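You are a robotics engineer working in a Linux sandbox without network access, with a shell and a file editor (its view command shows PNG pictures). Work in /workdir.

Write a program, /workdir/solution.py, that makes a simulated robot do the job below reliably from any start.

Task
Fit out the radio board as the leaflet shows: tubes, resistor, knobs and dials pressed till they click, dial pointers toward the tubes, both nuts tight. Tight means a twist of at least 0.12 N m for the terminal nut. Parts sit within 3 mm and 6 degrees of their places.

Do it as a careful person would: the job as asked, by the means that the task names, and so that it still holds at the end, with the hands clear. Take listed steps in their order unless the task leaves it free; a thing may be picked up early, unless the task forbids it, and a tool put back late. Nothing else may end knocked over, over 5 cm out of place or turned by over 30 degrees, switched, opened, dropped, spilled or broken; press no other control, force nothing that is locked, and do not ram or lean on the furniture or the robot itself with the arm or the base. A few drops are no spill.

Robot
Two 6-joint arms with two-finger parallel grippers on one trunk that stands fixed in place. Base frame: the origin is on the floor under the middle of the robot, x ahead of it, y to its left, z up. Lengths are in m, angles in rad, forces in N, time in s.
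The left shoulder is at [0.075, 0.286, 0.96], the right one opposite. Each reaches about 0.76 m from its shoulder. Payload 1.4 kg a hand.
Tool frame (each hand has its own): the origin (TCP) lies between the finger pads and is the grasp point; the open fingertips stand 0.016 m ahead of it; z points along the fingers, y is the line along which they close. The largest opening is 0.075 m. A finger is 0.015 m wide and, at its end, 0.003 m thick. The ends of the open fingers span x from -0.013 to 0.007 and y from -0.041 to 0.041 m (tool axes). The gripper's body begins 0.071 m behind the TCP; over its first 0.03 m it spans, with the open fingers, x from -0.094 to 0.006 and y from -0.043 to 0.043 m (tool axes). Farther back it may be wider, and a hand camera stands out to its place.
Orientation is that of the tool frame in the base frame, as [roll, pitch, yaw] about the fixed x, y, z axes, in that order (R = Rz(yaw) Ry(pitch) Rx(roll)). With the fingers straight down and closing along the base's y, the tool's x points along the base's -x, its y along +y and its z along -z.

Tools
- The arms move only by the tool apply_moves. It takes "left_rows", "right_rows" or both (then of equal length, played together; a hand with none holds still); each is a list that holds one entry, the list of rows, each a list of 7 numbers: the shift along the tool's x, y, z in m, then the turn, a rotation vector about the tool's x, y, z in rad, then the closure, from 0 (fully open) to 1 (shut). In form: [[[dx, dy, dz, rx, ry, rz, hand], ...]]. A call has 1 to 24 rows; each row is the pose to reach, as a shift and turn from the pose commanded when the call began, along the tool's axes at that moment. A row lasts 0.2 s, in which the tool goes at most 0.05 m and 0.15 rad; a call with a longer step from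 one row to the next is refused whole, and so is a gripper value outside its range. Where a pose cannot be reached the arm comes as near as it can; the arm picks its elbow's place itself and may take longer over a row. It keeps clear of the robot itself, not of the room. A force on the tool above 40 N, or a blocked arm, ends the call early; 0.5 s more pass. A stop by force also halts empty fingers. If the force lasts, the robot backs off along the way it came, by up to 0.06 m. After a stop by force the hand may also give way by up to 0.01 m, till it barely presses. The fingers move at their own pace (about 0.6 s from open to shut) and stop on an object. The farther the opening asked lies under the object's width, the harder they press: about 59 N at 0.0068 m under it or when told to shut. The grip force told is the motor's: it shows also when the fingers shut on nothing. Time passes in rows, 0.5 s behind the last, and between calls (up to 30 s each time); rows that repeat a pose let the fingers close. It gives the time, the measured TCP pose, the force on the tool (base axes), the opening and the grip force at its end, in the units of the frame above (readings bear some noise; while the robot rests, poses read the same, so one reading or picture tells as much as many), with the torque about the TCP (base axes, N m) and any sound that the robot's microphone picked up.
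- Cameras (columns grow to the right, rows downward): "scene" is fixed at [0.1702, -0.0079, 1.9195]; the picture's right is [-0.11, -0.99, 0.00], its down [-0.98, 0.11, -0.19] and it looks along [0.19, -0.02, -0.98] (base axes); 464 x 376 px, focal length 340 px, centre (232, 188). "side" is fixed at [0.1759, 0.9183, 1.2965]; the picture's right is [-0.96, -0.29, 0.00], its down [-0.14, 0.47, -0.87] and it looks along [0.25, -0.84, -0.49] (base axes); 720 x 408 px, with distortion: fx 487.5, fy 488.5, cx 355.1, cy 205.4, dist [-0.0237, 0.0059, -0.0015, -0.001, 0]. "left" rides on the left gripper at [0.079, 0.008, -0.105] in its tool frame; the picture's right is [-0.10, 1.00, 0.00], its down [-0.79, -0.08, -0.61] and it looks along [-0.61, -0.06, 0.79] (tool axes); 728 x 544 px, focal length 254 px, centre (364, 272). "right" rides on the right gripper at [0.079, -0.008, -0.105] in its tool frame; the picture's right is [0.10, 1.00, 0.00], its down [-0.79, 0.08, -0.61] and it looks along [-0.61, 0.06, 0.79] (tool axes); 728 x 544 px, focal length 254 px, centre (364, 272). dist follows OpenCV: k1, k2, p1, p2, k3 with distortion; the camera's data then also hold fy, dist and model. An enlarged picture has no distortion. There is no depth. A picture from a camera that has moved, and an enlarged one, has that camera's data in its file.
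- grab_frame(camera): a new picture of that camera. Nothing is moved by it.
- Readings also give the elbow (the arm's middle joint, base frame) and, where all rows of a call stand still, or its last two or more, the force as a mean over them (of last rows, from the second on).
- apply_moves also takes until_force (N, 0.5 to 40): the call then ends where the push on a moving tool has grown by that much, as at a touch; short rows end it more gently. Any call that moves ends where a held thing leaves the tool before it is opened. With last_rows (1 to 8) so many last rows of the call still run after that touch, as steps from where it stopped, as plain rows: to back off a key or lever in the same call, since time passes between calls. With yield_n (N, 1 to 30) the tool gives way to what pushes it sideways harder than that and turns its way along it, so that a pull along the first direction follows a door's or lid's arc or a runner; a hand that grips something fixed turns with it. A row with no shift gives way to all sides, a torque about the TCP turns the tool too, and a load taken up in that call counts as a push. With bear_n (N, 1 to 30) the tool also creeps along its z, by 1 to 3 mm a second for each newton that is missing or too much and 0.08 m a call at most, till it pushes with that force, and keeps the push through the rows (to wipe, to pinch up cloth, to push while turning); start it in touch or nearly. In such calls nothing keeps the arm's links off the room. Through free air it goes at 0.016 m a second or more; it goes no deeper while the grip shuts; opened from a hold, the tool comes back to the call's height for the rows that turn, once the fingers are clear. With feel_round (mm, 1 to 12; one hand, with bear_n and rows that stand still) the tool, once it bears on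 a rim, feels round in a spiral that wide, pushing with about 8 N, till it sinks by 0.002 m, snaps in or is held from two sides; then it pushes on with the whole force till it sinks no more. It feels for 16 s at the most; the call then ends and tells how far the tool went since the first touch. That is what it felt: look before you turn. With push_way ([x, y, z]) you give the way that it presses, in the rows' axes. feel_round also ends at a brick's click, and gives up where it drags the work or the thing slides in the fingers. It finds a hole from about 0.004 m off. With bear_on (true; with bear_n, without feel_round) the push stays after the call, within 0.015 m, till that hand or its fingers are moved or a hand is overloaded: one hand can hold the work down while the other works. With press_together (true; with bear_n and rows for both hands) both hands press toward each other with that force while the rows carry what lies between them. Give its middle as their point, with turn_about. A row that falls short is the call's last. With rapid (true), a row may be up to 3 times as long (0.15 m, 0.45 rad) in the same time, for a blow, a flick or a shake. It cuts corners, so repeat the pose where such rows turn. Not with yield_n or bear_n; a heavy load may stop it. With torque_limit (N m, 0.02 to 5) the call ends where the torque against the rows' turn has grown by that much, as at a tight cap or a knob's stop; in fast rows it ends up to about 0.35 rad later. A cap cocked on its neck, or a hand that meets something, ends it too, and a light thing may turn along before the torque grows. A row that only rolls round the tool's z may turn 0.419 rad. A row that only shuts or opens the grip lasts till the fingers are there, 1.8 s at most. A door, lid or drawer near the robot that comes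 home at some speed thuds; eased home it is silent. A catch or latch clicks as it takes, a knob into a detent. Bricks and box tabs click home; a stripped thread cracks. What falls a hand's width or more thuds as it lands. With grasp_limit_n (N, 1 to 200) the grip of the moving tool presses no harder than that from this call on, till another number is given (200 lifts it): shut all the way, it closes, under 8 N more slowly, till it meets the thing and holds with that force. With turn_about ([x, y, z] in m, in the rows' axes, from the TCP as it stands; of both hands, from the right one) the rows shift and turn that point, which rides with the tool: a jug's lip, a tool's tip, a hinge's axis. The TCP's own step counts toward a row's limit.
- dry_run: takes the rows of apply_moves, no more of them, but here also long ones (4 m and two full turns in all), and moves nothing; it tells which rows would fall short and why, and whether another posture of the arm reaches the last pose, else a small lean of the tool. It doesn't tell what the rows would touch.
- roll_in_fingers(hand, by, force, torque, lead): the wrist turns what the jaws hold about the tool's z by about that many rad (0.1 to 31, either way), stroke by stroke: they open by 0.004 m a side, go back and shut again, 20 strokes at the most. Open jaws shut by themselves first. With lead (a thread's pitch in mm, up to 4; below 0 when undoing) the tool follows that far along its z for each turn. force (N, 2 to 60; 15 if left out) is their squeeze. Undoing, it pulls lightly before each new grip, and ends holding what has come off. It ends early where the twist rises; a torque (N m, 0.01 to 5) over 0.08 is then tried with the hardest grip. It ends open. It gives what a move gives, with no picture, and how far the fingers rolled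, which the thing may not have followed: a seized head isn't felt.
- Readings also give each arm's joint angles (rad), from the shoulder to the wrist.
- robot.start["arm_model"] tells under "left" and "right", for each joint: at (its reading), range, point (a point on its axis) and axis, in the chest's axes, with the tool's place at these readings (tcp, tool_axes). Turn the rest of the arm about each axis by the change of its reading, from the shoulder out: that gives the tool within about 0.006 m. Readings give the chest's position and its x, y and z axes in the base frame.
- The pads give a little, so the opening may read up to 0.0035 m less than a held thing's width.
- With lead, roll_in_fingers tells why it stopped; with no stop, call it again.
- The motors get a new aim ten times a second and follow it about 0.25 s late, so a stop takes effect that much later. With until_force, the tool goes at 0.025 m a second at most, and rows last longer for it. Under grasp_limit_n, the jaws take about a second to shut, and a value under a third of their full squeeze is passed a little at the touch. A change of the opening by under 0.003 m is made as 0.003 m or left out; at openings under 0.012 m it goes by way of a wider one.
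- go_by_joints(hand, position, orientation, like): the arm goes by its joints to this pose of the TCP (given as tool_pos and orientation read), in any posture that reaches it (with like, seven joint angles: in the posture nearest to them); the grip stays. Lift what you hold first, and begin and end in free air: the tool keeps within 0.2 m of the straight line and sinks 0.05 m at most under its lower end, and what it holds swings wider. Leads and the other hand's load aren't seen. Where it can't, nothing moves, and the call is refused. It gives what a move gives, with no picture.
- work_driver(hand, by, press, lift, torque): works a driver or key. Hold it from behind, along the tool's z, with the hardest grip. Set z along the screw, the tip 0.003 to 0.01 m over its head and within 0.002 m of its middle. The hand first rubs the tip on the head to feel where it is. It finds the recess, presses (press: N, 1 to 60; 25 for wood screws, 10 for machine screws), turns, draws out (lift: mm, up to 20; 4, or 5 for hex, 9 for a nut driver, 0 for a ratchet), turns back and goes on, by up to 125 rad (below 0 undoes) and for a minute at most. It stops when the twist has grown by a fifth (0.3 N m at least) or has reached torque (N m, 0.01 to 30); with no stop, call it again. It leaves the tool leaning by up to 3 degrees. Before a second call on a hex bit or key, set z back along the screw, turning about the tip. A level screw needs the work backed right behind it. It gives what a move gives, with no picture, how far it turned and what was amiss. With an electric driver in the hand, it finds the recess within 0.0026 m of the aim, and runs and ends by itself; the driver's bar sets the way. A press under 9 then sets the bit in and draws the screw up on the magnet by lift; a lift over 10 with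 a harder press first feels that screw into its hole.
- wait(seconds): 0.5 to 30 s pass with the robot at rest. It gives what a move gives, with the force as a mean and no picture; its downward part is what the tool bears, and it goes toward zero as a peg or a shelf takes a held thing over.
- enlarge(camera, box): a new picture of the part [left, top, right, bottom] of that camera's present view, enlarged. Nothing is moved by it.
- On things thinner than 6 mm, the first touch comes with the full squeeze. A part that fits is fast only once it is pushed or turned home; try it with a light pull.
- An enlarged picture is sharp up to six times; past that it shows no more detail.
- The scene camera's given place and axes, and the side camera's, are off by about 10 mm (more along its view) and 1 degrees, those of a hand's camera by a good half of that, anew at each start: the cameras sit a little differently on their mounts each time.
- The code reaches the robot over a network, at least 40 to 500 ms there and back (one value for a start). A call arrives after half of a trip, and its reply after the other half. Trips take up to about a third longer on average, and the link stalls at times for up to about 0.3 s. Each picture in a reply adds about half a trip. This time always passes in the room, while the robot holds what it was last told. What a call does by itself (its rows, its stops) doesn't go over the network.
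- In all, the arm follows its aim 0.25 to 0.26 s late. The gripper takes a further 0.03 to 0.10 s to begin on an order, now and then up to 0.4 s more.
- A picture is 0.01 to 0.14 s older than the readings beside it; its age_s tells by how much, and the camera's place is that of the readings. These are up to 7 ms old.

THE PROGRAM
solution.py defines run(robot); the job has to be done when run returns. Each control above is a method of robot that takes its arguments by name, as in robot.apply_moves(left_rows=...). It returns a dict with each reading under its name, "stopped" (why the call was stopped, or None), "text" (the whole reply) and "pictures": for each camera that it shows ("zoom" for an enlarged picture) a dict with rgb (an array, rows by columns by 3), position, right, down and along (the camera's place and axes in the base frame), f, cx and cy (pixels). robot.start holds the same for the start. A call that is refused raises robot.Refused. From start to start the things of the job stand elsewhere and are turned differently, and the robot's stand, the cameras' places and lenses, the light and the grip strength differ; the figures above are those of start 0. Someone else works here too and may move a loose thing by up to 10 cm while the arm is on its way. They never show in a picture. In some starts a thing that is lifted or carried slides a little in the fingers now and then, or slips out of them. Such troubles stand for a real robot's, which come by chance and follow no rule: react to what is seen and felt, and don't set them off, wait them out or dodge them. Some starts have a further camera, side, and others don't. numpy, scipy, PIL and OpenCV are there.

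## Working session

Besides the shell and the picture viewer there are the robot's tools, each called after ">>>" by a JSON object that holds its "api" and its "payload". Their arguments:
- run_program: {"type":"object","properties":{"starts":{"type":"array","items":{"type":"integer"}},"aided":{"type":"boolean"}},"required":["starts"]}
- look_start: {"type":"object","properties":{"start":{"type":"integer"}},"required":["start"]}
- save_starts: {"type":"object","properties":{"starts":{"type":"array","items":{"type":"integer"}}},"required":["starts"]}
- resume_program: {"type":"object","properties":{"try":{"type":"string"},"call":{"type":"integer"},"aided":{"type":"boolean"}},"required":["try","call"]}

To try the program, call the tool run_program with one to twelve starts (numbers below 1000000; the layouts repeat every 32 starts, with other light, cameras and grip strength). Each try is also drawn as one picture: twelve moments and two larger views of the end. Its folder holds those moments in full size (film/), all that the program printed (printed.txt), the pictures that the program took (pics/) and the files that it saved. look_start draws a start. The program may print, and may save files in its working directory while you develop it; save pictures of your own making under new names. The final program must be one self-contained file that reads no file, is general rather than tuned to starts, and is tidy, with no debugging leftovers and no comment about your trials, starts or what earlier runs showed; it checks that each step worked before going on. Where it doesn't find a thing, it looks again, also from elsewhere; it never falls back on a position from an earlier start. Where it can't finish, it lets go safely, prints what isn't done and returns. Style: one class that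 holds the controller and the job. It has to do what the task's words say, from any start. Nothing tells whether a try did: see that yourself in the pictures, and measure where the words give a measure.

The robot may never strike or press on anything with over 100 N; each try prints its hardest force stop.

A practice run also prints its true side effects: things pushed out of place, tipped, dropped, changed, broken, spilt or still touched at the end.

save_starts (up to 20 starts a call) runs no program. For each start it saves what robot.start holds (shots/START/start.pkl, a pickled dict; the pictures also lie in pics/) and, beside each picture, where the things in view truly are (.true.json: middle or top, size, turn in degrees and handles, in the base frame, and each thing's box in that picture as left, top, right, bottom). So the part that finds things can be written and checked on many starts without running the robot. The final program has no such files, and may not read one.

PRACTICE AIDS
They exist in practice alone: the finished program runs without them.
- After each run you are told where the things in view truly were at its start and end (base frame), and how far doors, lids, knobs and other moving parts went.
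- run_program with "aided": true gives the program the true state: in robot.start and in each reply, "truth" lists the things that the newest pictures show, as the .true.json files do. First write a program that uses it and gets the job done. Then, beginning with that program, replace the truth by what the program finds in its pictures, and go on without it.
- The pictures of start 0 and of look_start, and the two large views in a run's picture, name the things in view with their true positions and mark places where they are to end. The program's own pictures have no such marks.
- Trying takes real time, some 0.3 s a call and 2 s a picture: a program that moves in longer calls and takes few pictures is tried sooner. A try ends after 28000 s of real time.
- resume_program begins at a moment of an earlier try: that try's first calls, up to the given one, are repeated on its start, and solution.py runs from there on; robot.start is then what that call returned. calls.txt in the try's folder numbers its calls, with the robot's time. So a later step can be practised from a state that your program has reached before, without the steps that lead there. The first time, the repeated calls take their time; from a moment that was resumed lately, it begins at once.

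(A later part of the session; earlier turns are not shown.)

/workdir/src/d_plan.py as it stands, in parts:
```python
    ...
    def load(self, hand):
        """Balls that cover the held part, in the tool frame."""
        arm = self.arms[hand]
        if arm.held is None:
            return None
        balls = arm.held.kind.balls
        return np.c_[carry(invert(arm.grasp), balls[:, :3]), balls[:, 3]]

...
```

```bash
cd /workdir; cat src/c_control.py src/d_plan.py src/e_handle.py
```

```text
class Failed(Exception):
    """A step did not work out."""


class RadioBuilder:
    """Controller of both arms and the job they do."""

    def __init__(self, robot):
        self.robot = robot
        self.reply = robot.start
        self.random = np.random.default_rng(0)
        self.arms = {hand: SimpleNamespace(
            errors=NO_ERRORS, target=self.angles(hand), aim=None, sense=np.zeros(6), told_offsets=[],
            width=OPENING, held=None, grasp=None) for hand in SIDE}
        self.sightings = []
        self.board_history = []
        self.parts = []
        self.surroundings = []

    # Kinematics

    @property
    def board(self):
        x, y, yaw = self.board_history[-1]
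        return shift(x, y, TABLE + BOARD_TOP) @ turn(Z, yaw)

    def angles(self, hand):
        q, mirror = self.reply[hand + "_joint angles"], -SIDE[hand]
        return np.array([mirror * q[0], q[1], q[3], q[4], mirror * (q[5] - np.pi / 2), mirror * q[6]])

    def tool(self, hand, angles=None):
        return tool_pose(hand, self.angles(hand) if angles is None else angles, self.arms[hand].errors)

    def solve(self, hand, pose):
        """Motor angles that truly bring the tool to the pose; NaN where it is out of reach."""
        errors = self.arms[hand].errors
        angles = solve_chain(invert(foot_pose(hand, errors)) @ pose) - errors[:6]
        angles = angles - errors[6:12] * weight_torques(angles)
        return np.where(((angles > LOWEST) & (angles < HIGHEST)).all(-1)[..., None], angles, np.nan)

    # Motion

    def reset_aim(self, hand):
        """Give the arm a known command again; rows are relative to it."""
        arm = self.arms[hand]
        pose = tool_pose(hand, arm.target, NO_ERRORS)
        self.reply = self.robot.go_by_joints(hand=hand, position=pose[:3, 3].tolist(),
                                             orientation=Rotation.from_matrix(pose[:3, :3]).as_euler("xyz").tolist())
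        arm.aim, arm.sense = arm.target, np.zeros(6)

    def play(self, hand, path, speed=1.0, width=None, push=None, **options):
        """Follow motor angles, leading each joint by its friction; push is the force on the work at the end."""
        arm = self.arms[hand]
        arm.width = arm.width if width is None else width
        if arm.aim is None:
            self.reset_aim(hand)
        aims = []
        for target in path:
            arm.sense = np.clip(arm.sense + (target - arm.target) / (0.1 * DEG), -1, 1)
            arm.target = target
            aims.append(target + FRICTION_LAG * arm.sense)
        if push is not None:
            aims = aims + np.linspace(0, 1, len(aims) + 1)[1:, None] * push / STIFFNESS
        rows = [arm.aim]
        for aim in aims:
            poses = chain(np.linspace(rows[-1], aim, 11))[-1]
            steps = 10 * to_step(invert(poses[:-1]) @ poses[1:])
            sweep = max(length(steps[:, :3]).max() / 0.04, length(steps[:, 3:]).max() / 0.12,
                        abs(aim - rows[-1]).max() / 0.12)
            share = np.linspace(0, 1, int(1.3 * sweep / speed) + 2)[1:, None]
            eased = (share + share ** 2 * (3 - 2 * share) * 2) / 3 if sweep > 1 else share
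            rows += list(rows[-1] + (aim - rows[-1]) * eased)
        for first in range(1, len(rows), 24):
            steps = to_step(invert(chain(arm.aim)[-1]) @ chain(np.array(rows[first:first + 24]))[-1])
            closure = np.full(len(steps), np.clip(1 - arm.width / OPENING, 0, 1))
            self.reply = self.robot.apply_moves(**{hand + "_rows": [np.c_[steps, closure].tolist()]}, **options)
            arm.aim = rows[first + len(steps) - 1]
            if self.reply["stopped"]:
                arm.aim = arm.target = self.angles(hand)
                raise Failed("the arm stopped: " + str(self.reply["stopped"]))

    def line(self, hand, start, end, spacing=8 * MM):
        """Motor angles along a straight move of the tool."""
        step = to_step(invert(start) @ end)
        count = int(max(length(step[:3]) / spacing, length(step[3:]) / 0.1)) + 1
        path = self.solve(hand, start @ to_pose(np.linspace(0, 1, count + 1)[1:, None] * step))
        if np.isnan(path).any():
            raise Failed("the way leads out of reach")
        return path

    # Looking

    def camera(self, hand, angles=None):
        return self.tool(hand, angles) @ camera_mount(hand, self.arms[hand].errors)

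    def look(self, hand, points=None, box=None):
        """A view from a hand's camera, enlarged to just hold the given points."""
        arm, lens = self.arms[hand], self.robot.start["pictures"][hand]
        size = np.array(lens["rgb"].shape[1::-1])
        if points is not None:
            whole = SimpleNamespace(pose=self.camera(hand), focal=lens["f"], centre=np.array([lens["cx"], lens["cy"]]))
            pixels = np.clip(project(whole, points), 0, size)
            span = size * np.clip((np.ptp(pixels, axis=0) / size).max(), 1 / 6, 1)
            corner = np.clip((pixels.min(0) + pixels.max(0) - span) / 2, 0, size - span)
            box = np.r_[corner, corner + span]
        if box is None:
            picture = self.robot.grab_frame(camera=hand)["pictures"][hand]
        else:
            picture = self.robot.enlarge(camera=hand, box=np.round(box, 2).tolist())["pictures"]["zoom"]
        told = shift(*picture["position"])
        told[:3, :3] = Rotation.from_matrix(np.array([picture[key] for key in ("right", "down", "along")]).T).as_matrix()
        # The told camera pose gives steadier motor angles than their readings, but for an offset.
        told = told @ invert(MOUNT[hand])
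        arm.told_offsets.append((told - tool_pose(hand, self.angles(hand), NO_ERRORS))[:3, 3])
        angles = solve_chain(invert(foot_pose(hand, NO_ERRORS)) @ shift(*-np.mean(arm.told_offsets[-20:], 0)) @ told)
        angles = self.angles(hand) if np.isnan(angles).any() else angles
        view = SimpleNamespace(hand=hand, angles=angles, pose=self.camera(hand, angles), focal=picture["f"],
                               centre=np.array([picture["cx"], picture["cy"]]),
                               image=np.sqrt(picture["rgb"].astype(np.float32) / 255 + 0.01),
                               clear=np.zeros(picture["rgb"].shape[:2], np.uint8))
        view.clear[3:-3, 3:-3] = 255
        for corners in finger_corners(self.reply[hand + "_width"]) + [BODY]:
            hide(view, carry(self.tool(hand, angles), corners))
        return view

    # Calibration

    def remember_board(self, view, fit):
        """Keep a sighting of the board, weighed by what its edges tell and by the joints' play."""
        nudged = self.camera(view.hand, view.angles + np.eye(6) * 0.08 * DEG)
        play = to_step(invert(fit.pose) @ view.pose @ invert(nudged) @ fit.pose)
        spread = (np.linalg.inv(fit.information + certainty(50, 50, 50, 20, 20, 20)) + play.T @ play
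                  + np.linalg.inv(certainty(0.2, 0.2, 0.2, 0.04, 0.04, 0.04)))
        self.sightings.append((view.hand, view.angles, invert(fit.pose) @ view.pose,
                               np.linalg.inv(np.linalg.cholesky(spread)), len(self.board_history) - 1))

    def calibrate(self):
        """Fit both arms' errors and the board's places to all sightings."""
        groups = {hand: [np.array(column) for column in zip(*[s[1:] for s in self.sightings if s[0] == hand])]
                  for hand in SIDE}

        def misfit(values):
            scaled, places = values[:48].reshape(2, 24), values[48:].reshape(-1, 3)
            boards = shift(places[:, 0], places[:, 1], TABLE + BOARD_TOP) @ turn(Z, places[:, 2])
            misses = [scaled.ravel()]
            for hand, errors in zip(SIDE, scaled * ARM_SPREAD):
                if groups[hand]:
                    angles, seen, weight, place = groups[hand]
                    cameras = tool_pose(hand, angles, errors) @ camera_mount(hand, errors)
                    misses.append((weight @ to_step(seen @ invert(cameras) @ boards[place])[..., None]).ravel())
            return np.concatenate(misses)

        guess = np.concatenate([arm.errors / ARM_SPREAD for arm in self.arms.values()] + self.board_history)
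        values = least_squares(misfit, guess, loss="soft_l1", f_scale=2.5, x_scale="jac", ftol=1e-4).x
        for arm, scaled in zip(self.arms.values(), values[:48].reshape(2, 24)):
            arm.errors = scaled * ARM_SPREAD
        self.board_history = list(values[48:].reshape(-1, 3))

    def sight_board(self, hand, points=None, box=None):
        """Look for the board and use what is seen for the calibration."""
        view = self.look(hand, points, box)
        fit = search_board(view, ([self.board] if self.board_history else []) + spot_board(view)[:3])
        if fit:
            self.board_history = self.board_history or [np.r_[fit.pose[:2, 3], heading_of(fit.pose)]]
            self.remember_board(view, fit)
            self.calibrate()
        return fit

    def calibration_poses(self, hand, count):
        """Very different postures, high over the table, that all see the board."""
        draw, many = self.random.uniform, 4000
        x, y = self.board[0, 3] + draw(-0.2, 0.08, many), self.board[1, 3] + draw(-0.25, 0.25, many)
        tools = shift(x, y, draw(0.9, 0.99, many)) @ pointing(
            outward(hand, x, y) + draw(-1.2, 1.2, many), draw(-0.1, 0.9, many), draw(-1.8, 1.8, many))
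        angles = self.solve(hand, tools)
        marks = carry(invert(tools @ MOUNT[hand]) @ self.board, np.array([(u, v, 10) for _, u, v in FIXTURES]) * MM)
        across, down = abs(marks[..., 0] / marks[..., 2]), marks[..., 1] / marks[..., 2]
        seen = (across < 1.3) & (down > -1) & (down < np.minimum(0.35, 2 * across - 0.2)) & (length(marks) < 0.33)
        high = carry(tools, hand_balls(0)[:, :3])[..., 2].min(1) > 0.875
        angles = angles[((seen & (marks[..., 2] > 0)).mean(1) > 0.7) & high & (x > 0.27) & (x < 0.55)
                        & (abs(y) < 0.26) & (angles[:, 2] > 0.6) & ~np.isnan(angles).any(1)]
        chosen = [self.arms[hand].target]
        for limit in [1.0] + [np.inf] * (count - 1):
            novelty = length((angles[:, None] - np.array(chosen)) * (2, 1.5, 1, 1, 1, 0.7)).min(1)
            chosen.append(angles[np.argmax(novelty * (novelty < limit))])
        return chosen[1:]

    def calibrate_arm(self, hand):
        side = SIDE[hand]
        for x, y, heading in ((0.36, 0.08, -0.2), (0.3, 0.0, -0.3), (0.38, 0.14, -0.6), (0.3, 0.16, 0.0)):
            self.play(hand, [self.solve(hand, shift(x, y * side, 0.98) @ pointing(heading * side, 0.12))])
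            if self.sight_board(hand, box=(80, 0, 648, 424)):
                break
        else:
            raise Failed("the board is not to be seen")
        for angles in self.calibration_poses(hand, 6):
            self.play(hand, [angles])
            self.sight_board(hand, carry(self.board, np.array(grid((-0.17, 0.17), (-0.09, 0.09), (0,))).T))

    # Keeping clear

    def obstacles(self, hand, without=None):
        """Everything that this arm must not touch."""
        other = "left" if hand == "right" else "right"
        blocks = self.surroundings + [place_block(self.board, item) for item in BOARD_BLOCKS if self.board_history]
        for part in self.parts:
            if part is not without and part.pose is not None:
                blocks += [place_block(part.pose, item) for item in part.kind.blocks]
        centres, radii = self.balls(other, self.angles(other), self.arms[other].width)
        return blocks + [block(shift(*centre), 0, 0, -0.05, 0.05, 0.075) for centre in centres[[0, 52, 58, 59, 63]]]

    def balls(self, hand, angles, width, load=None):
        """Centres and radii of balls that cover the arm from the forearm on, and what it carries."""
        errors = self.arms[hand].errors
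        frames = chain(angles + errors[:6] + errors[6:12] * weight_torques(angles))
        foot = foot_pose(hand, errors)
        groups = [(frames[-1], hand_balls(width))] + [(frames[k], balls) for k, balls in LINK_BALLS.items()]
        groups += [] if load is None else [(frames[-1], load)]
        return (np.concatenate([carry(foot @ frame, balls[:, :3]) for frame, balls in groups], -2),
                np.concatenate([balls[:, 3] for _, balls in groups]))

    def clearances(self, hand, angles, obstacles, width, load=None):
        centres, radii = self.balls(hand, angles, width, load)
        return distance_to(obstacles, centres) - radii

    def load(self, hand):
        """Balls that cover the held part, in the tool frame."""
        arm = self.arms[hand]
        if arm.held is None:
            return None
        balls = arm.held.kind.balls
        return np.c_[carry(invert(arm.grasp), balls[:, :3]), balls[:, 3]]

    def travel(self, hand, goal, width=None):
        """Move to these motor angles by the shortest way found that keeps clear of everything."""
        arm = self.arms[hand]
        start, obstacles = arm.target, self.obstacles(hand)
        widest = max(arm.width, width or 0)
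        ends = self.clearances(hand, np.array([start, goal]), obstacles, widest, self.load(hand))
        share = np.linspace(0, 1, 17)[1:, None]

        def is_clear(ways):
            corners = np.concatenate([np.broadcast_to(start, ways[:, :1].shape), ways], 1)
            angles = (corners[:, :-1, None] + share * np.diff(corners, axis=1)[:, :, None]).reshape(len(ways), -1, 6)
            gaps = self.clearances(hand, angles, obstacles, widest, self.load(hand))
            away = abs(angles[:, :, None] - np.array([start, goal])).max(-1)[..., None]
            needed = np.minimum((ends - 2 * MM + 0.03 * away).min(2), 22 * MM)
            return (gaps > needed).all((1, 2))

        if is_clear(goal[None, None])[0]:
            return self.play(hand, [goal], width=width)
        for spread in (0.02, 0.05, 0.1, 0.2):
            noise = self.random.normal(size=(2, 300, 6)) * spread * (1, 1, 1, 3, 3, 3)
            vias = [self.solve(hand, shift(z=self.random.uniform(0, 0.08 + spread, 300)) @ self.tool(hand, end)
                               @ to_pose(shake)) for end, shake in zip((start, goal), noise)]
            vias = [via[~np.isnan(via).any(1)] for via in vias]
            count = min(len(via) for via in vias)
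            ways = np.stack([vias[0][:count], vias[1][:count], np.tile(goal, (count, 1))], 1)
            ways = ways[np.argsort(length(ways[:, 0] - start) + length(np.diff(ways, axis=1)).sum(1))]
            for first in range(0, count, 25):
                clear = ways[first:first + 25][is_clear(ways[first:first + 25])]
                if len(clear):
                    return self.play(hand, clear[0], width=width)
        raise Failed("no free way")

    def vantage(self, hand, point, cost, distance=(0.12, 0.3)):
        """Motor angles from which the camera sees the point well; cost rates the way from point to camera."""
        draw, count = self.random.uniform, 6000
        tools = pointing(outward(hand, *point[:2]) + draw(-1.6, 1.6, count), draw(-0.3, 1.1, count),
                         1.5 * draw(-1, 1, count) ** 3)
        ray = unit(np.c_[draw(-0.5, 0.5, count), draw(-0.75, -0.1, count), np.ones(count)])
        seen = carry(MOUNT[hand], ray * draw(*distance, count)[:, None])
        tools[:, :3, 3] = point - (tools[:, :3, :3] @ seen[..., None])[..., 0]
        angles, eyes = self.solve(hand, tools), (tools @ MOUNT[hand])[:, :3, 3]
        costs = cost(eyes - point) + 0.1 * length(angles - self.arms[hand].target)
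        order = np.argsort(costs)[:min(1200, np.isfinite(costs).sum())]
        obstacles = self.obstacles(hand)
        for first in range(0, len(order), 200):
            batch = order[first:first + 200]
            sight = point + (eyes[batch] - point)[:, None] * np.linspace(0.3, 1, 8)[:, None]
            free = ((self.clearances(hand, angles[batch], obstacles, self.arms[hand].width).min(1) > 15 * MM)
                    & (distance_to(obstacles, sight).min(1) > 5 * MM))
            if free.any():
                return angles[batch[free][0]]
        return None

    # Choosing grasps

    def rate_poses(self, hand, tools, obstacles, width, load=None):
        """Cost of having the tool at these poses: small where there is room and the joints are free."""
        angles, costs = self.solve(hand, tools), np.full(len(tools), np.inf)
        reached = ~np.isnan(angles).any(1)
        if reached.any():
            centres, radii = self.balls(hand, angles[reached], width, load)
            needed = 0.4 * MM + 0.05 * length(centres - tools[reached, None, :3, 3])
            spare = (distance_to(obstacles, centres) - radii - needed) / (2 * MM + needed)
            slack = np.minimum(angles - LOWEST, HIGHEST - angles)[reached]
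            crowding = np.sqrt((np.exp(-2 * np.maximum(spare, 0))).sum(1))
            costs[reached] = np.where(spare.min(1) > 0, crowding + np.exp(-slack / 0.12).sum(1), np.inf)
        return costs

    def rate_grasps(self, hand, part, poses, grasps, headroom):
        """Cost of taking the part from these poses or leaving it there, with so much room above them."""
        tools = poses @ grasps
        costs = np.where(tools[:, 2, 2] < -0.3, 0.0, np.inf)
        others = self.obstacles(hand, without=part)
        stages = ((tools, jaws(part.kind, GAP), 1.0), (tools @ shift(z=-BACK_OFF), jaws(part.kind, GAP), 0.2),
                  (tools @ shift(z=-BACK_OFF / 2), jaws(part.kind, GAP), 0.2),
                  (shift(z=headroom) @ tools, jaws(part.kind, 0), 0.2))
        for stage, width, weight in stages:
            alive = np.isfinite(costs)
            costs[alive] += weight * self.rate_poses(hand, stage[alive], others, width)
        return costs

    def holds(self, hand, part, pose, headroom):
        """Grasps that this hand can take on the part at the pose, with their costs."""
        values, found = self.random.random((30000, 5)), []
        for _ in range(3):
            grasps, contact = to_grasps(part.kind, values)
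            wanted = min(13 * MM, 0.9 * np.ptp(part.kind.grip[1:]))
            costs = np.where(contact > 0.3 * wanted, 2.5 * np.maximum(1 - contact / wanted, 0), np.inf)
            alive = np.flatnonzero(np.isfinite(costs) & ((pose @ grasps)[:, 2, 2] < -0.3))
            alive = alive[~np.isnan(self.solve(hand, pose @ grasps[alive])).any(1)][:2500]
            balls = hand_balls(jaws(part.kind, GAP))
            own = distance_to([place_block(shift(z=2), item) for item in part.kind.blocks],
                              carry(shift(z=2) @ grasps[alive], balls[:, :3])) - balls[:, 3]
            alive = alive[own.min(1) > 1.5 * MM]
            costs = costs[alive] + self.rate_grasps(hand, part, pose, grasps[alive], headroom)
            good = np.isfinite(costs)
            found.append((grasps[alive][good], costs[good]))
            if good.sum() > 500 or not good.any():
                break
            values = self.random.choice(values[alive][good], 6000) + self.random.normal(size=(6000, 5)) * (
                0.15, 0.02, 0.015, 0.15, 0.15)
            values = np.where(np.arange(5) == 1, values % 1, np.clip(values, 0, 1))
        return tuple(np.concatenate(column) for column in zip(*found))

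    def best_at(self, hand, part, holds, poses, headroom, count, extra=None):
        """For each pose, the best of these holds there: its cost in all, the grasp and the part's turn."""
        grasps, costs = holds
        if not len(costs):
            return np.full(len(poses), np.inf), poses, poses
        odds = np.exp(-(costs - costs.min()) / 1.5)
        chosen = self.random.choice(len(costs), len(poses) * count, p=odds / odds.sum())
        spins, period = self.random.uniform(0, 2 * np.pi, len(chosen)), part.kind.period
        spun = np.repeat(poses, count, 0) @ turn(Z, period * np.round(spins / period) if period else spins)
        totals = costs[chosen] + self.rate_grasps(hand, part, spun, grasps[chosen], headroom)
        totals += extra(spun @ grasps[chosen]) if extra else 0
        best = totals.reshape(-1, count).argmin(1) + count * np.arange(len(poses))
        return totals[best], grasps[chosen][best], spun[best]

    # Handling

    def grip(self, hand, width, **options):
        self.play(hand, [self.arms[hand].target], width=width, **options)
        return self.reply[hand + "_width"]

    def glide(self, hand, pose, spacing=8 * MM, **options):
        """Move the tool straight to a pose."""
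        self.play(hand, self.line(hand, self.tool(hand, self.arms[hand].target), pose, spacing), **options)

    def see_part(self, hand, part):
        """Find the part closely where it is thought to be."""
        view = self.look(hand, corners_of(part.kind, part.pose, 8 * MM))
        upright = part.pose[2, 2] > 0.7
        prior = resting(part.kind, part.pose, 6, 2.5, 0.5 if upright else 2, 15)
        return view, fit_part([view], part.kind, part.pose, prior, (6, 4, 3, 2, 1.5, 1, 0.7), WOOD)

    def pick(self, hand, part, grasp):
        arm = self.arms[hand]
        self.travel(hand, self.solve(hand, part.pose @ grasp @ shift(z=-BACK_OFF)), jaws(part.kind, GAP))
        for back in (BACK_OFF / 3, 0):
            view, fit = self.see_part(hand, part)
            print(' see', S(invert(part.pose) @ fit.pose), round(fit.share, 2))
            tool = part.pose @ grasp
            part.pose = settle_spin(part.kind, fit.pose, part.pose)
            self.glide(hand, part.pose @ grasp @ shift(z=-back))
        width = self.grip(hand, 0)
        arm.held, arm.grasp, part.pose = part, grasp, None
        self.glide(hand, shift(z=0.03) @ self.tool(hand, arm.target))
        return width

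    def see_held(self, hand):
        """Measure how the part sits in the fingers."""
        arm = self.arms[hand]
        expected = self.tool(hand) @ invert(arm.grasp)
        view = self.look(hand, corners_of(arm.held.kind, expected, 5 * MM))
        tool = self.tool(hand, view.angles)
        prior = reframe(certainty(2, 1.5, 2, 0.7, 3, 0.7), invert(arm.grasp))
        fit = fit_part([view], arm.held.kind, tool @ invert(arm.grasp), prior, (3, 2, 1.5, 1, 0.7, 0.5))
        grasp = invert(fit.pose) @ tool
        print(' held', S(invert(arm.grasp) @ grasp), round(fit.share, 2))
        arm.grasp = grasp
        return view, fit

    def see_board(self, hand, around):
        """The board's pose as this arm sees it now, from the fixtures near a point."""
        arm = self.arms[hand]
        view = self.look(hand, around + np.array(grid((-0.06, 0.06), (-0.06, 0.06), (0,))).T)
        for part in self.parts:
            pose = self.tool(hand, view.angles) @ invert(arm.grasp) if part is arm.held else part.pose
            if pose is not None:
                for item in part.kind.blocks:
                    hide(view, block_points(place_block(pose, item)))
        fit = fit_edges([view], board_edges, self.board, certainty(3, 3, 2, 0.4, 0.4, 0.5), (4, 3, 2, 1.5, 1, 0.7, 0.5))
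        return view, fit

    def align(self, hand, seat, height):
        """Bring the held part over its seat by sight; gives the board's pose as the arm has to aim for it."""
        arm = self.arms[hand]
        for _ in range(4):
            view, fit = self.see_board(hand, (self.board @ seat)[:3, 3])
            tool = self.tool(hand, view.angles)
            miss = to_step(invert(shift(z=height) @ seat) @ invert(fit.pose) @ tool @ invert(arm.grasp))
            board = shift(*(self.board @ shift(z=height) @ seat - self.tool(hand, arm.target) @ invert(arm.grasp))[:3, 3] * -1
                          - self.board[:3, :3] @ seat[:3, :3] @ miss[:3]) @ self.board
            print(' align', miss / np.repeat([MM, DEG], 3), round(fit.share, 2), round(fit.count), S(invert(self.board) @ fit.pose))
            if length((seat[:3, :3] @ miss[:3])[:2]) < 0.6 * MM:
                break
            self.glide(hand, board @ shift(z=height) @ seat @ arm.grasp)
        return board

    def bear(self, hand, pose, force, steps=4):
        """Aim for a pose and press down there with a force."""
        arm = self.arms[hand]
        frames = chain(self.solve(hand, pose))
        foot = (frames[-1] @ invert(arm.grasp) @ (0, 0, 0, 1))[:3] if arm.held else frames[-1][:3, 3]
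        path = self.line(hand, self.tool(hand, arm.target), pose)
        self.play(hand, list(path) + [path[-1]] * steps, push=joint_torques(frames, foot, (0, 0, -force)))
```

```bash
cd /workdir; cat dev/tap.py dev/env0.py dev/x4.py dev/x5.py dev/sv.py dev/lib.py; ls runs/019_start0 runs/019_start0/pics | head -80
```

```text
import pickle, time, os, sys, base64, zlib, traceback
np.set_printoptions(precision=2, suppress=True, linewidth=200)
def S(T): return to_step(T) / np.repeat([MM, DEG], 3)
class Tap:
    def __init__(s, robot):
        s._r = robot; s.start = robot.start; s.Refused = robot.Refused; s.n = 0; s.log = []; s.truth = robot.start.get('truth'); s.views = []; s.tag = ''
    def __getattr__(s, name):
        def call(**kw):
            s.n += 1
            r = getattr(s._r, name)(**kw)
            s.log.append(dict(n=s.n, name=name, kw=kw, tag=s.tag, reply={k: v for k, v in r.items() if k != 'pictures'},
                              pics={k: {a: b for a, b in p.items() if a != 'rgb'} for k, p in (r.get('pictures') or {}).items()}))
            if r.get('truth'): s.truth = r['truth']
            return r
        return call
def harness(robot):
    tap = Tap(robot); b = RadioBuilder.__new__(RadioBuilder)
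    if CHECKPOINT:
        st = pickle.loads(zlib.decompress(base64.b64decode(CHECKPOINT)))
        tap.n = st.pop('n'); tap.start = dict(tap.start, pictures=st.pop('lens'))
        for p in tap.start['pictures'].values(): p['rgb'] = np.zeros(p.pop('shape'), np.uint8)
        b.__init__(tap); b.__dict__.update(st)
        for p in b.parts: p.kind = KINDS[p.kind]
    else: b.__init__(tap)
    look = b.look
    def logged(hand, *a, **kw):
        v = look(hand, *a, **kw)
        tap.views.append(dict(n=tap.n, tag=tap.tag, hand=hand, angles=v.angles, pose=v.pose, errors=b.arms[hand].errors, width=b.reply[hand + '_width'], target=b.arms[hand].target, grasp=b.arms[hand].grasp)); return v
    b.look = logged
    return tap, b
def state(tap, b):
    st = {k: v for k, v in b.__dict__.items() if k != 'robot' and not callable(v)}
    st['reply'] = {k: v for k, v in st['reply'].items() if k not in ('pictures', 'truth', 'arm_model')}
    st['n'] = tap.n; st['lens'] = {k: dict({a: c for a, c in p.items() if a != 'rgb'}, shape=p['rgb'].shape) for k, p in tap.start['pictures'].items()}
    kinds = [p.kind for p in b.parts]
    for p in b.parts: p.kind = p.kind.name
    data = pickle.dumps(st)
    for p, k in zip(b.parts, kinds): p.kind = k
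    return data
def checkpoint(tap, b, name=''):
    open(f'ck_{tap.n}.pkl', 'wb').write(state(tap, b))
    if name: print('checkpoint', name, tap.n)
def finish(tap, b):
    pickle.dump(dict(log=tap.log, views=tap.views, arms={h: SimpleNamespace(errors=a.errors) for h, a in b.arms.items()}, board=b.board_history, sightings=b.sightings), open('log.pkl', 'wb'))
def lie(x, y, deg, h=45, z=18, tilt=86):
    return shift(x, y, TABLE + z * MM) @ turn(Z, deg * DEG) @ turn(Y, tilt * DEG) @ shift(z=-h * MM)
def env0(b):
    b.parts = []
    def add(k, T): b.parts.append(SimpleNamespace(kind=KINDS[k], pose=T, fitted=False))
    for x, y, d in ((.594, .052, 85), (.3, .214, 163), (.46, .475, -58), (.262, .037, 160)): add('silvered tube', lie(x, y, d))
    add('amber tube', lie(.666, .358, -83))
    for k, x, y, yaw in (('green coil', .608, -.25, -116), ('red coil', .596, -.031, 5), ('blue coil', .399, -.43, -20), ('can', .334, .409, 0), ('can', .39, .277, 0), ('dial', .605, -.143, 125), ('dial', .413, -.508, 104),
                    ('knob', .67, -.329, 0), ('knob', .29, -.475, 0), ('nut', .725, -.327, 0), ('nut', .66, -.52, 0)):
        add(k, shift(x, y, TABLE) @ turn(Z, yaw * DEG))
    add('resistor', lie(.464, -.313, -12, 22, 5, 90))
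    b.surroundings = [block(shift(.66, -.02, TABLE) @ turn(Y, 30 * DEG) @ shift(.01), .012, .215, 0, .3), block(shift(.5, -1.1), 1, .5, 0, 2),
                      block(shift(-.1, 0), .26, .5, 0, .885), block(shift(.508, .288), .065, .1, TABLE, TABLE + .014), block(shift(.55, -.383), .028, .095, TABLE, TABLE + .01)]
def describe(T):
    z = T[:3, 2]; return 'lean %.0f toward %.0f, cam side %.0f, closing tilt %.0f' % (np.arccos(-z[2]) / DEG, np.arctan2(z[1], z[0]) / DEG, np.arcsin(-T[2, 0]) / DEG, np.arcsin(T[2, 1]) / DEG)
SEATS = {'tube': shift(-.14, .064, .004), 'coil': shift(0, 0, .003), 'can': shift(-.105), 'dial': shift(.05, -.062, .003), 'knob': shift(.113, -.07, .003), 'nut': shift(-.168, -.066, .0075), 'resistor': shift(.1597, -.0358, .0125) @ turn(Y, np.pi / 2) @ shift(z=-.022)}
def other(h): return 'left' if h == 'right' else 'right'
def peek(tap, b, h, p, el=12, size=.03, az=None, dist=(.15, .4), tag='peek', back=True):
    def cost(e):
        c = 3 * abs(np.arcsin(unit(e)[:, 2]) - el * DEG) + 2 * length(e)
        return c if az is None else c + 1.5 * (1 - np.cos(np.arctan2(e[:, 1], e[:, 0]) - az * DEG))
    a = b.vantage(h, p, cost, dist)
    if a is None: print('no vantage', tag); return
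    b.travel(h, a); return snap(tap, b, h, p, size, tag)
def snap(tap, b, h, p, size=.03, tag='snap'):
    old, tap.tag = tap.tag, tag; v = b.look(h, p + np.array(grid(*[(-size, size)] * 3)).T * .7); tap.tag = old; return v
def extra_text(r):
    return [l for l in r['text'].split('\n') if not l.startswith(('time_s', 'left_', 'right_', 'chest')) and 'allow a turn' not in l]
def where(b, h, seat):
    v, f = b.see_board(h, (b.board @ seat)[:3, 3])
    return S(invert(seat) @ invert(f.pose) @ b.tool(h, v.angles) @ invert(b.arms[h].grasp))
def take(tap, b, h, k, seat, headroom, extra=None):
    p = b.parts[k]; H = b.holds(h, p, p.pose, .03); c, g, s = b.best_at(h, p, H, (b.board @ seat)[None], headroom, 5000, extra)
    print(p.kind.name, c, describe(p.pose @ g[0]), '|', describe(s[0] @ g[0]), '| part in tool', invert(g[0])[:3, 3] * 1e3)
    print('width', b.pick(h, p, g[0]), b.reply[h + '_gripper_force']); b.see_held(h)
    return invert(b.board) @ s[0]
def hover(tap, b, h, seat, height):
    b.travel(h, b.solve(h, b.board @ shift(z=height + .02) @ seat @ b.arms[h].grasp)); b.glide(h, b.board @ shift(z=height) @ seat @ b.arms[h].grasp); b.see_held(h)
    return b.align(h, seat, height)
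def leave(tap, b, h, pose):
    arm = b.arms[h]; p = arm.held; b.grip(h, jaws(p.kind, GAP)); arm.held = None; p.pose = pose
    b.glide(h, b.tool(h, arm.target) @ shift(z=-BACK_OFF))
def tolerance(tap, b, h, B, seat, hov, entry, offs, F=4):
    arm = b.arms[h]
    for o in offs:
        O = shift(o[0] * MM, o[1] * MM); sp = turn(Z, (o[2] if len(o) > 2 else 0) * DEG)
        b.glide(h, B @ shift(z=hov) @ O @ seat @ sp @ arm.grasp); w0 = where(b, h, seat)
        b.bear(h, B @ shift(z=entry - .004) @ O @ seat @ sp @ arm.grasp, F); print(' tol', o, w0[[0, 1, 2, 5]], '->', where(b, h, seat), b.reply.get('heard'))
        b.glide(h, B @ shift(z=hov) @ O @ seat @ sp @ arm.grasp, 4 * MM)
def ladder(tap, b, h, B, seat, Fs, p=None):
    arm = b.arms[h]; b.glide(h, B @ seat @ arm.grasp, 3 * MM)
    for F in Fs:
        b.bear(h, B @ seat @ arm.grasp, F); heard = b.reply.get('heard'); print(' F', F, heard, b.reply[h + '_wrist_force'], where(b, h, seat))
        if heard: break
    b.bear(h, B @ seat @ arm.grasp, 0)
def where(b, h, seat):
    v, f = b.see_board(h, (b.board @ seat)[:3, 3]); P = invert(f.pose) @ b.tool(h, v.angles) @ invert(b.arms[h].grasp)
    return np.r_[(P - seat)[:3, 3] * 1e3, S(P @ invert(seat))[3:]]
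def lean_near(t, w=3): return lambda T: w * abs(np.arcsin(-T[:, 2, 0]) - t * DEG)
def run(robot):
    global FRICTION_LAG
    tap, b = harness(robot); R = {}
    try:
        h = 'left'; arm = b.arms[h]; lag = FRICTION_LAG.copy(); rng = np.random.default_rng(1)
        poses = [np.array([-.16, .62, 1.78, .15, 1.12, .88]), b.solve(h, shift(.42, .05, .93) @ pointing(-.5, .3))]
        for i, a0 in enumerate(poses):
            FRICTION_LAG = lag; b.travel(h, a0); T0 = b.tool(h, a0)
            down = np.sign(b.solve(h, shift(z=-.005) @ T0) - a0); print('down', (b.solve(h, shift(z=-.005) @ T0) - a0) / DEG)
            for mode in 'ABC':
                E = []; FRICTION_LAG = lag * (mode == 'A')
                for k in range(9):
                    T = shift(*rng.normal(size=3) * 1.2 * MM) @ T0 @ to_pose(np.r_[0, 0, 0, rng.normal(size=3) * .3 * DEG]); a = b.solve(h, T)
                    if mode == 'A': b.play(h, [a])
                    if mode == 'B': b.play(h, [a - down * np.array([.7, 1.2, 1, 1.6, 1.6, 1.6]) * DEG * f for f in (1, 1, .6, .35, .18, .07, 0)])
                    if mode == 'C': b.play(h, [a + down * np.array([.45, .8, .6, 1., 1., 1.]) * DEG * f * (-1) ** j for j, f in enumerate(np.linspace(1, 0, 9)) for _ in range(2)])
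                    v = b.look(h, box=[300, 200, 430, 297]); E.append(np.r_[(v.angles - a) / DEG, (b.tool(h, v.angles) - T)[:3, 3] * 1e3])
                E = np.array(E); print(i, mode, 'mean', E.mean(0), '\n     std', E.std(0)); R[i, mode] = E
        pickle.dump(R, open('R.pkl', 'wb'))
    finally: finish(tap, b)
def run(robot):
    tap, b = harness(robot)
    try:
        env0(b)
        h = 'left'; arm = b.arms[h]
        seat = take(tap, b, h, 2, shift(-.14, .064, .0057), .025); B = hover(tap, b, h, seat, .020)
        tolerance(tap, b, h, B, seat, .020, .014, [(3.5, 0), (0, 2.5), (-1.5, 0)]); b.see_held(h); B = b.align(h, seat, .02)
        ladder(tap, b, h, B, seat, (10, 13, 16, 20)); leave(tap, b, h, b.board @ seat); b.travel(h, PARKED); checkpoint(tap, b, 'tube')
        h = 'right'; arm = b.arms[h]
        seat = take(tap, b, h, 5, shift(-.105, 0, .0027), .025, lean_near(45)); checkpoint(tap, b, 'coil held'); B = hover(tap, b, h, seat, .014)
        p = (b.board @ seat @ (0, 0, .03, 1))[:3]
        peek(tap, b, 'left', p, 5, .04, az=170); snap(tap, b, 'left', p - (0, 0, .015), .02)
        tolerance(tap, b, h, B, seat, .012, .007, [(0, 0, 20), (3, 0), (0, 2), (-1, 0), (0, 0, 8)]); B = b.align(h, seat, .012)
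        ladder(tap, b, h, B, seat, (2, 6, 10, 15)); leave(tap, b, h, b.board @ seat); snap(tap, b, 'left', p, .04); b.travel(h, PARKED); b.travel('left', PARKED); checkpoint(tap, b, 'coil')
    finally: finish(tap, b)
exec(open('/workdir/dev/lib.py').read())
from truth import things
def survey(i):
    D=load(f'01[23]_start{i}'); V=[]
    for r in D['views']:
        e=D['by'][r['n']]; p=list(e['pics'].values())[0]; h=r['hand']; er=D['arms'][h].errors
        T=tool_pose(h,r['angles'],er); im=rgb(e['file'])
        v=SimpleNamespace(hand=h,angles=r['angles'],tag=r['tag'],pose=T@camera_mount(h,er),focal=p['f'],centre=np.array([p['cx'],p['cy']]),image=np.sqrt(im.astype(np.float32)/255+.01),clear=np.zeros(im.shape[:2],np.uint8),rgb=im,file=e['file'])
        v.clear[3:-3,3:-3]=255
        for c in finger_corners(0)+[BODY]: hide(v,carry(T,c))
        V.append(v)
    x,y,yaw=D['board'][-1]
    return D,V,shift(x,y,TABLE+BOARD_TOP)@turn(Z,yaw)
def ray(v,u): return v.pose[:3,3], unit(v.pose[:3,:3]@np.r_[(np.array(u)+.5-v.centre)/v.focal,1])
def tri(*rs):
    A=sum(np.eye(3)-np.outer(d,d) for o,d in rs); return np.linalg.solve(A,sum((np.eye(3)-np.outer(d,d))@o for o,d in rs))
def hit(v,u,z=TABLE):
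    o,d=ray(v,u); return o+d*(z-o[2])/d[2]
def rawview(f,h):
    c=json.load(open(f.replace('.png','.json'))); im=rgb(f)
    given=np.eye(4);given[:3,:3]=Rotation.from_matrix(np.array([c['right'],c['down'],c['along']]).T).as_matrix();given[:3,3]=c['position']
    v=SimpleNamespace(image=np.sqrt(im.astype(np.float32)/255+.01),rgb=im,focal=c['f'],centre=np.array([c['cx'],c['cy']]),pose=given,clear=np.zeros(im.shape[:2],np.uint8))
    v.clear[3:-3,3:-3]=255
    for P in finger_corners(0)+[BODY]: hide(v,carry(given@invert(MOUNT[h]),P))
    return v
def draw(v,E,pose,im=None,col=(0,255,0),r=6):
    if im is None: im=v.rgb.copy()
    for u in project(v,carry(pose,E[:,:3])): cv2.circle(im,tuple((u*8).clip(-1e5,1e5).astype(int).tolist()),r,col,-1,cv2.LINE_AA,3)
    return im
def eye(v,pose): return (invert(pose)@v.pose[:,3])[:3]
def logview(D,r):
    if isinstance(r,int): r=[v for v in D['views'] if v['n']==r][0]
    e=D['by'][r['n']]; p=list(e['pics'].values())[0]; im=rgb(e['file']); T=tool_pose(r['hand'],r['angles'],r['errors'])
    v=SimpleNamespace(hand=r['hand'],angles=r['angles'],tag=r['tag'],n=r['n'],tool=T,grasp=r.get('grasp'),pose=r['pose'].copy(),focal=p['f'],centre=np.array([p['cx'],p['cy']]),image=np.sqrt(im.astype(np.float32)/255+.01),clear=np.zeros(im.shape[:2],np.uint8),rgb=im,file=e['file'])
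    v.clear[3:-3,3:-3]=255
    for c in finger_corners(r['width'])+[BODY]: hide(v,carry(T,c))
    return v
def rectify(v,pose,rmax,z0,z1,ppm=None,gamma=.6,side=None):
    e=eye(v,pose); s=unit(np.r_[-e[1],e[0],0]) if side is None else np.array(side,float); ppm=ppm or 520/max(2*rmax,z1-z0)
    r,z=np.meshgrid(np.arange(-rmax,rmax,1/ppm),np.arange(z1,z0,-1/ppm))
    P=(r[...,None]*s+z[...,None]*np.array([0,0,1]))*MM
    im=((sample(v.rgb,project(v,P@pose[:3,:3].T+pose[:3,3]))/255.)**gamma*255).astype(np.uint8); g=im.copy()
    st=5 if ppm>8 else 10
    for a in range(-100,100,st):
        x=int((a+rmax)*ppm); y=int((z1-a)*ppm); cv2.line(g,(x,0),(x,999),(0,255,255)); cv2.line(g,(0,y),(999,y),(0,255,255))
        cv2.putText(im,str(a),(x+1,10),0,.35,(255,255,255)); cv2.putText(im,str(a),(1,y-1),0,.35,(255,255,255))
    return (im*.8+g*.2).astype(np.uint8)
import sys,glob,pickle,time,json,os
sys.path[:0]=['/workdir']
_src=''.join(open(_f).read() for _f in sorted(glob.glob('/workdir/src/[a-y]_*.py')))
_p=f'/workdir/tmp/all_{os.getpid()%7}.py'; open(_p,'w').write(_src)
exec(compile(_src,_p,'exec'))
exec(open('/workdir/dev/tap.py').read())
from mont import mont
def load(run):
    d=sorted(glob.glob(f'/workdir/runs/{run}'))[-1];D=pickle.load(open(d+'/log.pkl','rb'))
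    F=sorted((f for f in glob.glob(d+'/pics/*.png') if not f.split('/')[-1].startswith('000')),key=lambda f:int(f.split('/')[-1].split('_')[0]))
    P=[e for e in D['log'] if e['pics']]
    assert len(F)>=len(P),(len(F),len(P))
    for e,f in zip(P,F[len(F)-len(P):]): e['file']=f
    D['by']={e['n']:e for e in D['log']};D['dir']=d;return D
def rgb(f): return cv2.cvtColor(cv2.imread(f),cv2.COLOR_BGR2RGB)
runs/019_start0:
calls.txt
ck_154.pkl
ck_87.pkl
ck_95.pkl
film
film.png
log.pkl
pics
printed.txt
solution.py

runs/019_start0/pics:
058_zoom.json
058_zoom.png
061_zoom.json
061_zoom.png
065_zoom.json
065_zoom.png
071_zoom.json
071_zoom.png
072_zoom.json
072_zoom.png
074_zoom.json
074_zoom.png
076_zoom.json
076_zoom.png
079_zoom.json
079_zoom.png
081_zoom.json
081_zoom.png
084_zoom.json
084_zoom.png
087_zoom.json
087_zoom.png
090_zoom.json
090_zoom.png
092_zoom.json
092_zoom.png
095_zoom.json
095_zoom.png
096_zoom.json
096_zoom.png
098_zoom.json
098_zoom.png
101_zoom.json
101_zoom.png
104_zoom.json
104_zoom.png
106_zoom.json
106_zoom.png
114_zoom.json
114_zoom.png
116_zoom.json
116_zoom.png
120_zoom.json
120_zoom.png
124_zoom.json
124_zoom.png
125_zoom.json
125_zoom.png
127_zoom.json
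127_zoom.png
129_zoom.json
129_zoom.png
132_zoom.json
132_zoom.png
133_zoom.json
133_zoom.png
135_zoom.json
135_zoom.png
137_zoom.json
137_zoom.png
140_zoom.json
140_zoom.png
143_zoom.json
143_zoom.png
146_zoom.json
146_zoom.png
148_zoom.json
```

```bash
cd /workdir; cat mont.py truth.py; cat runs/019_start0/printed.txt | tail -60; cat > tmp/q.py <<'E'
exec(open('dev/sv.py').read())
D=load('019_start0')
for v in D['views']: print(v['n'],v['tag'],v['hand'],D['by'][v['n']]['file'].split('/')[-1],end=' | ')
E
python tmp/q.py
```

```text
import sys
from PIL import Image, ImageDraw
def mont(files, out, cols=2, scale=1.0, label=False):
    ims=[Image.open(f).convert('RGB') if isinstance(f,str) else Image.fromarray(f) for f in files]
    ims=[i.resize((int(i.width*scale),int(i.height*scale)),Image.LANCZOS) for i in ims]
    w=max(i.width for i in ims);h=max(i.height for i in ims)
    rows=(len(ims)+cols-1)//cols
    M=Image.new('RGB',(w*cols,h*rows))
    for k,i in enumerate(ims):
        if label and isinstance(files[k],str): ImageDraw.Draw(i).text((2,2),files[k].split('/')[-1],fill=(0,255,0))
        M.paste(i,((k%cols)*w,(k//cols)*h))
    M.save(out)
if __name__=='__main__':
    mont(sys.argv[4:],sys.argv[1],int(sys.argv[2]),float(sys.argv[3]),True)
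import json,glob
def things(i):
    T=[]
    for f in glob.glob(f'/workdir/shots/{i}/pics/*.true.json'):
        for t in json.load(open(f))['things']:
            if not any(u['name']==t['name'] and u['centre']==t['centre'] for u in T): T.append(t)
    return T
silvered tube [0.3] lean 22 toward 119, cam side -22, closing tilt 1 | lean 64 toward -91, cam side 64, closing tilt 0 | part in tool [52.99  0.   39.9 ]
 see [ 4.05 -5.24 -7.74 -3.04  3.65  0.27] 0.26
 see [-3.28  0.32 -2.57  0.65  4.71 -0.  ] 0.31
width 0.036 59.3
 held [-4.1   0.42  4.72 -0.37  5.    0.71] 0.52
 held [-1.12 -0.6   0.8  -0.3   1.28  0.53] 0.61
 align [-3.08 -1.84 -3.33 -1.06 -1.24  0.32] 0.42 216 [ 3.09 -1.75  0.1   0.16  0.4  -0.26]
 align [-1.01  1.6  -0.84 -0.34 -0.05  0.29] 0.45 223 [ 3.43 -1.87  0.45  0.18  0.37 -0.29]
 align [ 0.04  0.36  0.17 -0.28 -0.05  0.29] 0.46 238 [ 3.22 -1.69  0.43  0.16  0.39 -0.29]
 tol (3.5, 0) [ 3.59 -1.68 19.47  0.21] -> [ 2.99 -2.41 13.74 -1.16 -0.22  0.68] None
 tol (0, 2.5) [ 1.82  0.29 18.47 -0.05] -> [ 0.06 -0.26  1.7  -0.51  0.38 -0.01] None
 tol (-1.5, 0) [-0.46 -2.42 18.01  0.1 ] -> [-1.88 -3.92 14.6  -1.05 -0.25  0.37] None
 held [-0.08 -0.07  0.23 -0.11  0.81  0.18] 0.61
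 align [-0.33 -1.31  0.84 -0.62 -1.22  0.14] 0.45 234 [ 2.6  -0.94  0.42  0.2   0.39 -0.19]
 align [-0.33  0.08  0.71 -0.41 -0.22  0.23] 0.49 248 [ 3.24 -1.91  0.29  0.11  0.39 -0.3 ]
 F 10 None [2.9, -0.7, 9.1] [ 1.54  0.22  1.32 -0.38 -0.31  0.14]
 F 13 None [2.3, -0.3, 13.9] [ 1.55  0.19  1.27 -0.17 -0.29  0.15]
 F 16 snap [7.4, 0.1, 14.3] [ 1.33 -0.22  0.34 -0.59  0.65  0.39]
checkpoint tube 87
green coil [0.06] lean 45 toward 29, cam side 45, closing tilt 0 | lean 45 toward 55, cam side 45, closing tilt 0 | part in tool [30.92  0.   34.22]
 see [ -2.47  -1.25   2.17   0.18   0.37 -10.73] 0.43
 see [-1.71 -0.39 -0.27  0.17  0.67 -2.85] 0.42
width 0.0285 58.6
 held [ 1.24 -0.56 -0.61 -0.38 -3.89  0.35] 0.56
checkpoint coil held 95
 held [-0.96  0.17  1.59  0.51  2.76 -0.65] 0.49
 align [ 2.32 -1.85 -3.45  0.25  2.23 -0.24] 0.62 127 [-1.46 -0.96 -0.12  0.3   0.05  0.12]
 align [-0.4   2.05  1.66 -0.36 -0.42 -0.01] 0.66 138 [-1.41 -0.72 -0.36  0.24  0.17  0.14]
 align [ 0.14  0.23 -0.14 -0.52 -0.63  0.04] 0.66 130 [-0.99 -0.91 -0.13  0.24  0.23  0.1 ]
 tol (0, 0, 20) [-1.08 -0.98 11.44 19.94] -> [-2.77  0.05  7.46  0.03  0.45 20.21] None
 tol (3, 0) [ 4.19 -1.97  9.62 -0.06] -> [ 1.33  0.74  7.94 -0.23  0.24 -0.05] None
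 tol (0, 2) [ 0.66  2.35 13.75 -0.25] -> [-0.79  3.06  7.64 -0.08 -0.07 -0.3 ] None
 tol (-1, 0) [ 1.2   0.22 10.07 -0.27] -> [-0.54  0.61  7.82 -0.25 -0.11 -0.25] None
 tol (0, 0, 8) [-1.63 -0.36 13.22  8.11] -> [-0.82 -0.48  7.39 -0.12 -0.01  8.05] None
 align [ 0.58 -1.57 -3.13 -0.56 -0.58  8.3 ] 0.61 158 [-0.64 -0.29  0.25  0.05  0.26 -0.  ]
 align [ 1.13 -0.01  1.15 -0.8  -0.8  -0.1 ] 0.64 127 [-1.42 -0.86  0.2   0.26  0.24  0.11]
 align [-0.9   2.21  2.94 -0.29 -0.37 -0.09] 0.66 137 [-1.92 -1.16 -0.42  0.21  0.18  0.15]
 align [ 1.17 -2.07 -1.88 -0.6  -0.53  0.15] 0.64 129 [-1.85 -1.22 -0.45  0.31  0.19  0.02]
 F 2 None [1.8, 0.9, 3.4] [-4.69  4.52  7.38  0.53  0.29 -0.1 ]
 F 6 None [3.1, 1.3, 8.9] [-4.61  4.5   7.41  0.35  0.15 -0.04]
 F 10 None [-1.7, -2.0, 12.6] [-4.49  4.56  7.38  0.41 -0.04 -0.28]
 F 15 None [0.8, 0.4, 17.6] [-3.36  3.73  0.57  0.67 -0.97  0.58]
checkpoint coil 154
42  left 058_zoom.png | 44  left 061_zoom.png | 48  left 065_zoom.png | 52  left 071_zoom.png | 53  left 072_zoom.png | 55  left 074_zoom.png | 57  left 076_zoom.png | 59  left 079_zoom.png | 61  left 081_zoom.png | 64  left 084_zoom.png | 66  left 087_zoom.png | 69  left 090_zoom.png | 71  left 092_zoom.png | 73  left 095_zoom.png | 74  left 096_zoom.png | 76  left 098_zoom.png | 79  left 101_zoom.png | 81  left 104_zoom.png | 83  left 106_zoom.png | 89  right 114_zoom.png | 91  right 116_zoom.png | 95  right 120_zoom.png | 98  right 124_zoom.png | 99  right 125_zoom.png | 101  right 127_zoom.png | 103  right 129_zoom.png | 105 peek left 132_zoom.png | 106 snap left 133_zoom.png | 108  right 135_zoom.png | 110  right 137_zoom.png | 113  right 140_zoom.png | 115  right 143_zoom.png | 118  right 146_zoom.png | 120  right 148_zoom.png | 123  right 151_zoom.png | 125  right 154_zoom.png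 | 128  right 157_zoom.png | 130  right 159_zoom.png | 132  right 161_zoom.png | 134  right 163_zoom.png | 136  right 166_zoom.png | 138  right 168_zoom.png | 142  right 172_zoom.png | 144  right 174_zoom.png | 146  right 176_zoom.png | 148  right 179_zoom.png | 152 snap left 183_zoom.png | 
```

View /workdir/start0/pics/000_scene.png

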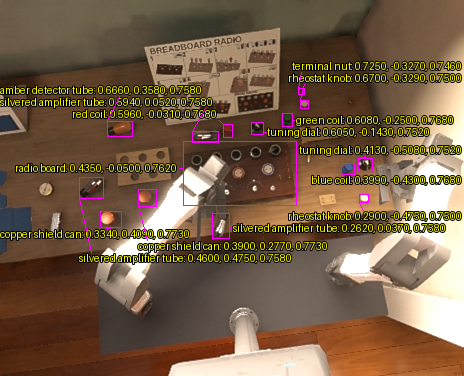

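```bash
cd /workdir; P=runs/019_start0/pics; python mont.py tmp/m.png 3 0.7 $P/114_zoom.png $P/116_zoom.png $P/120_zoom.png $P/124_zoom.png $P/132_zoom.png $P/133_zoom.png $P/137_zoom.png $P/179_zoom.png $P/183_zoom.png
```

```text
(no output)
```

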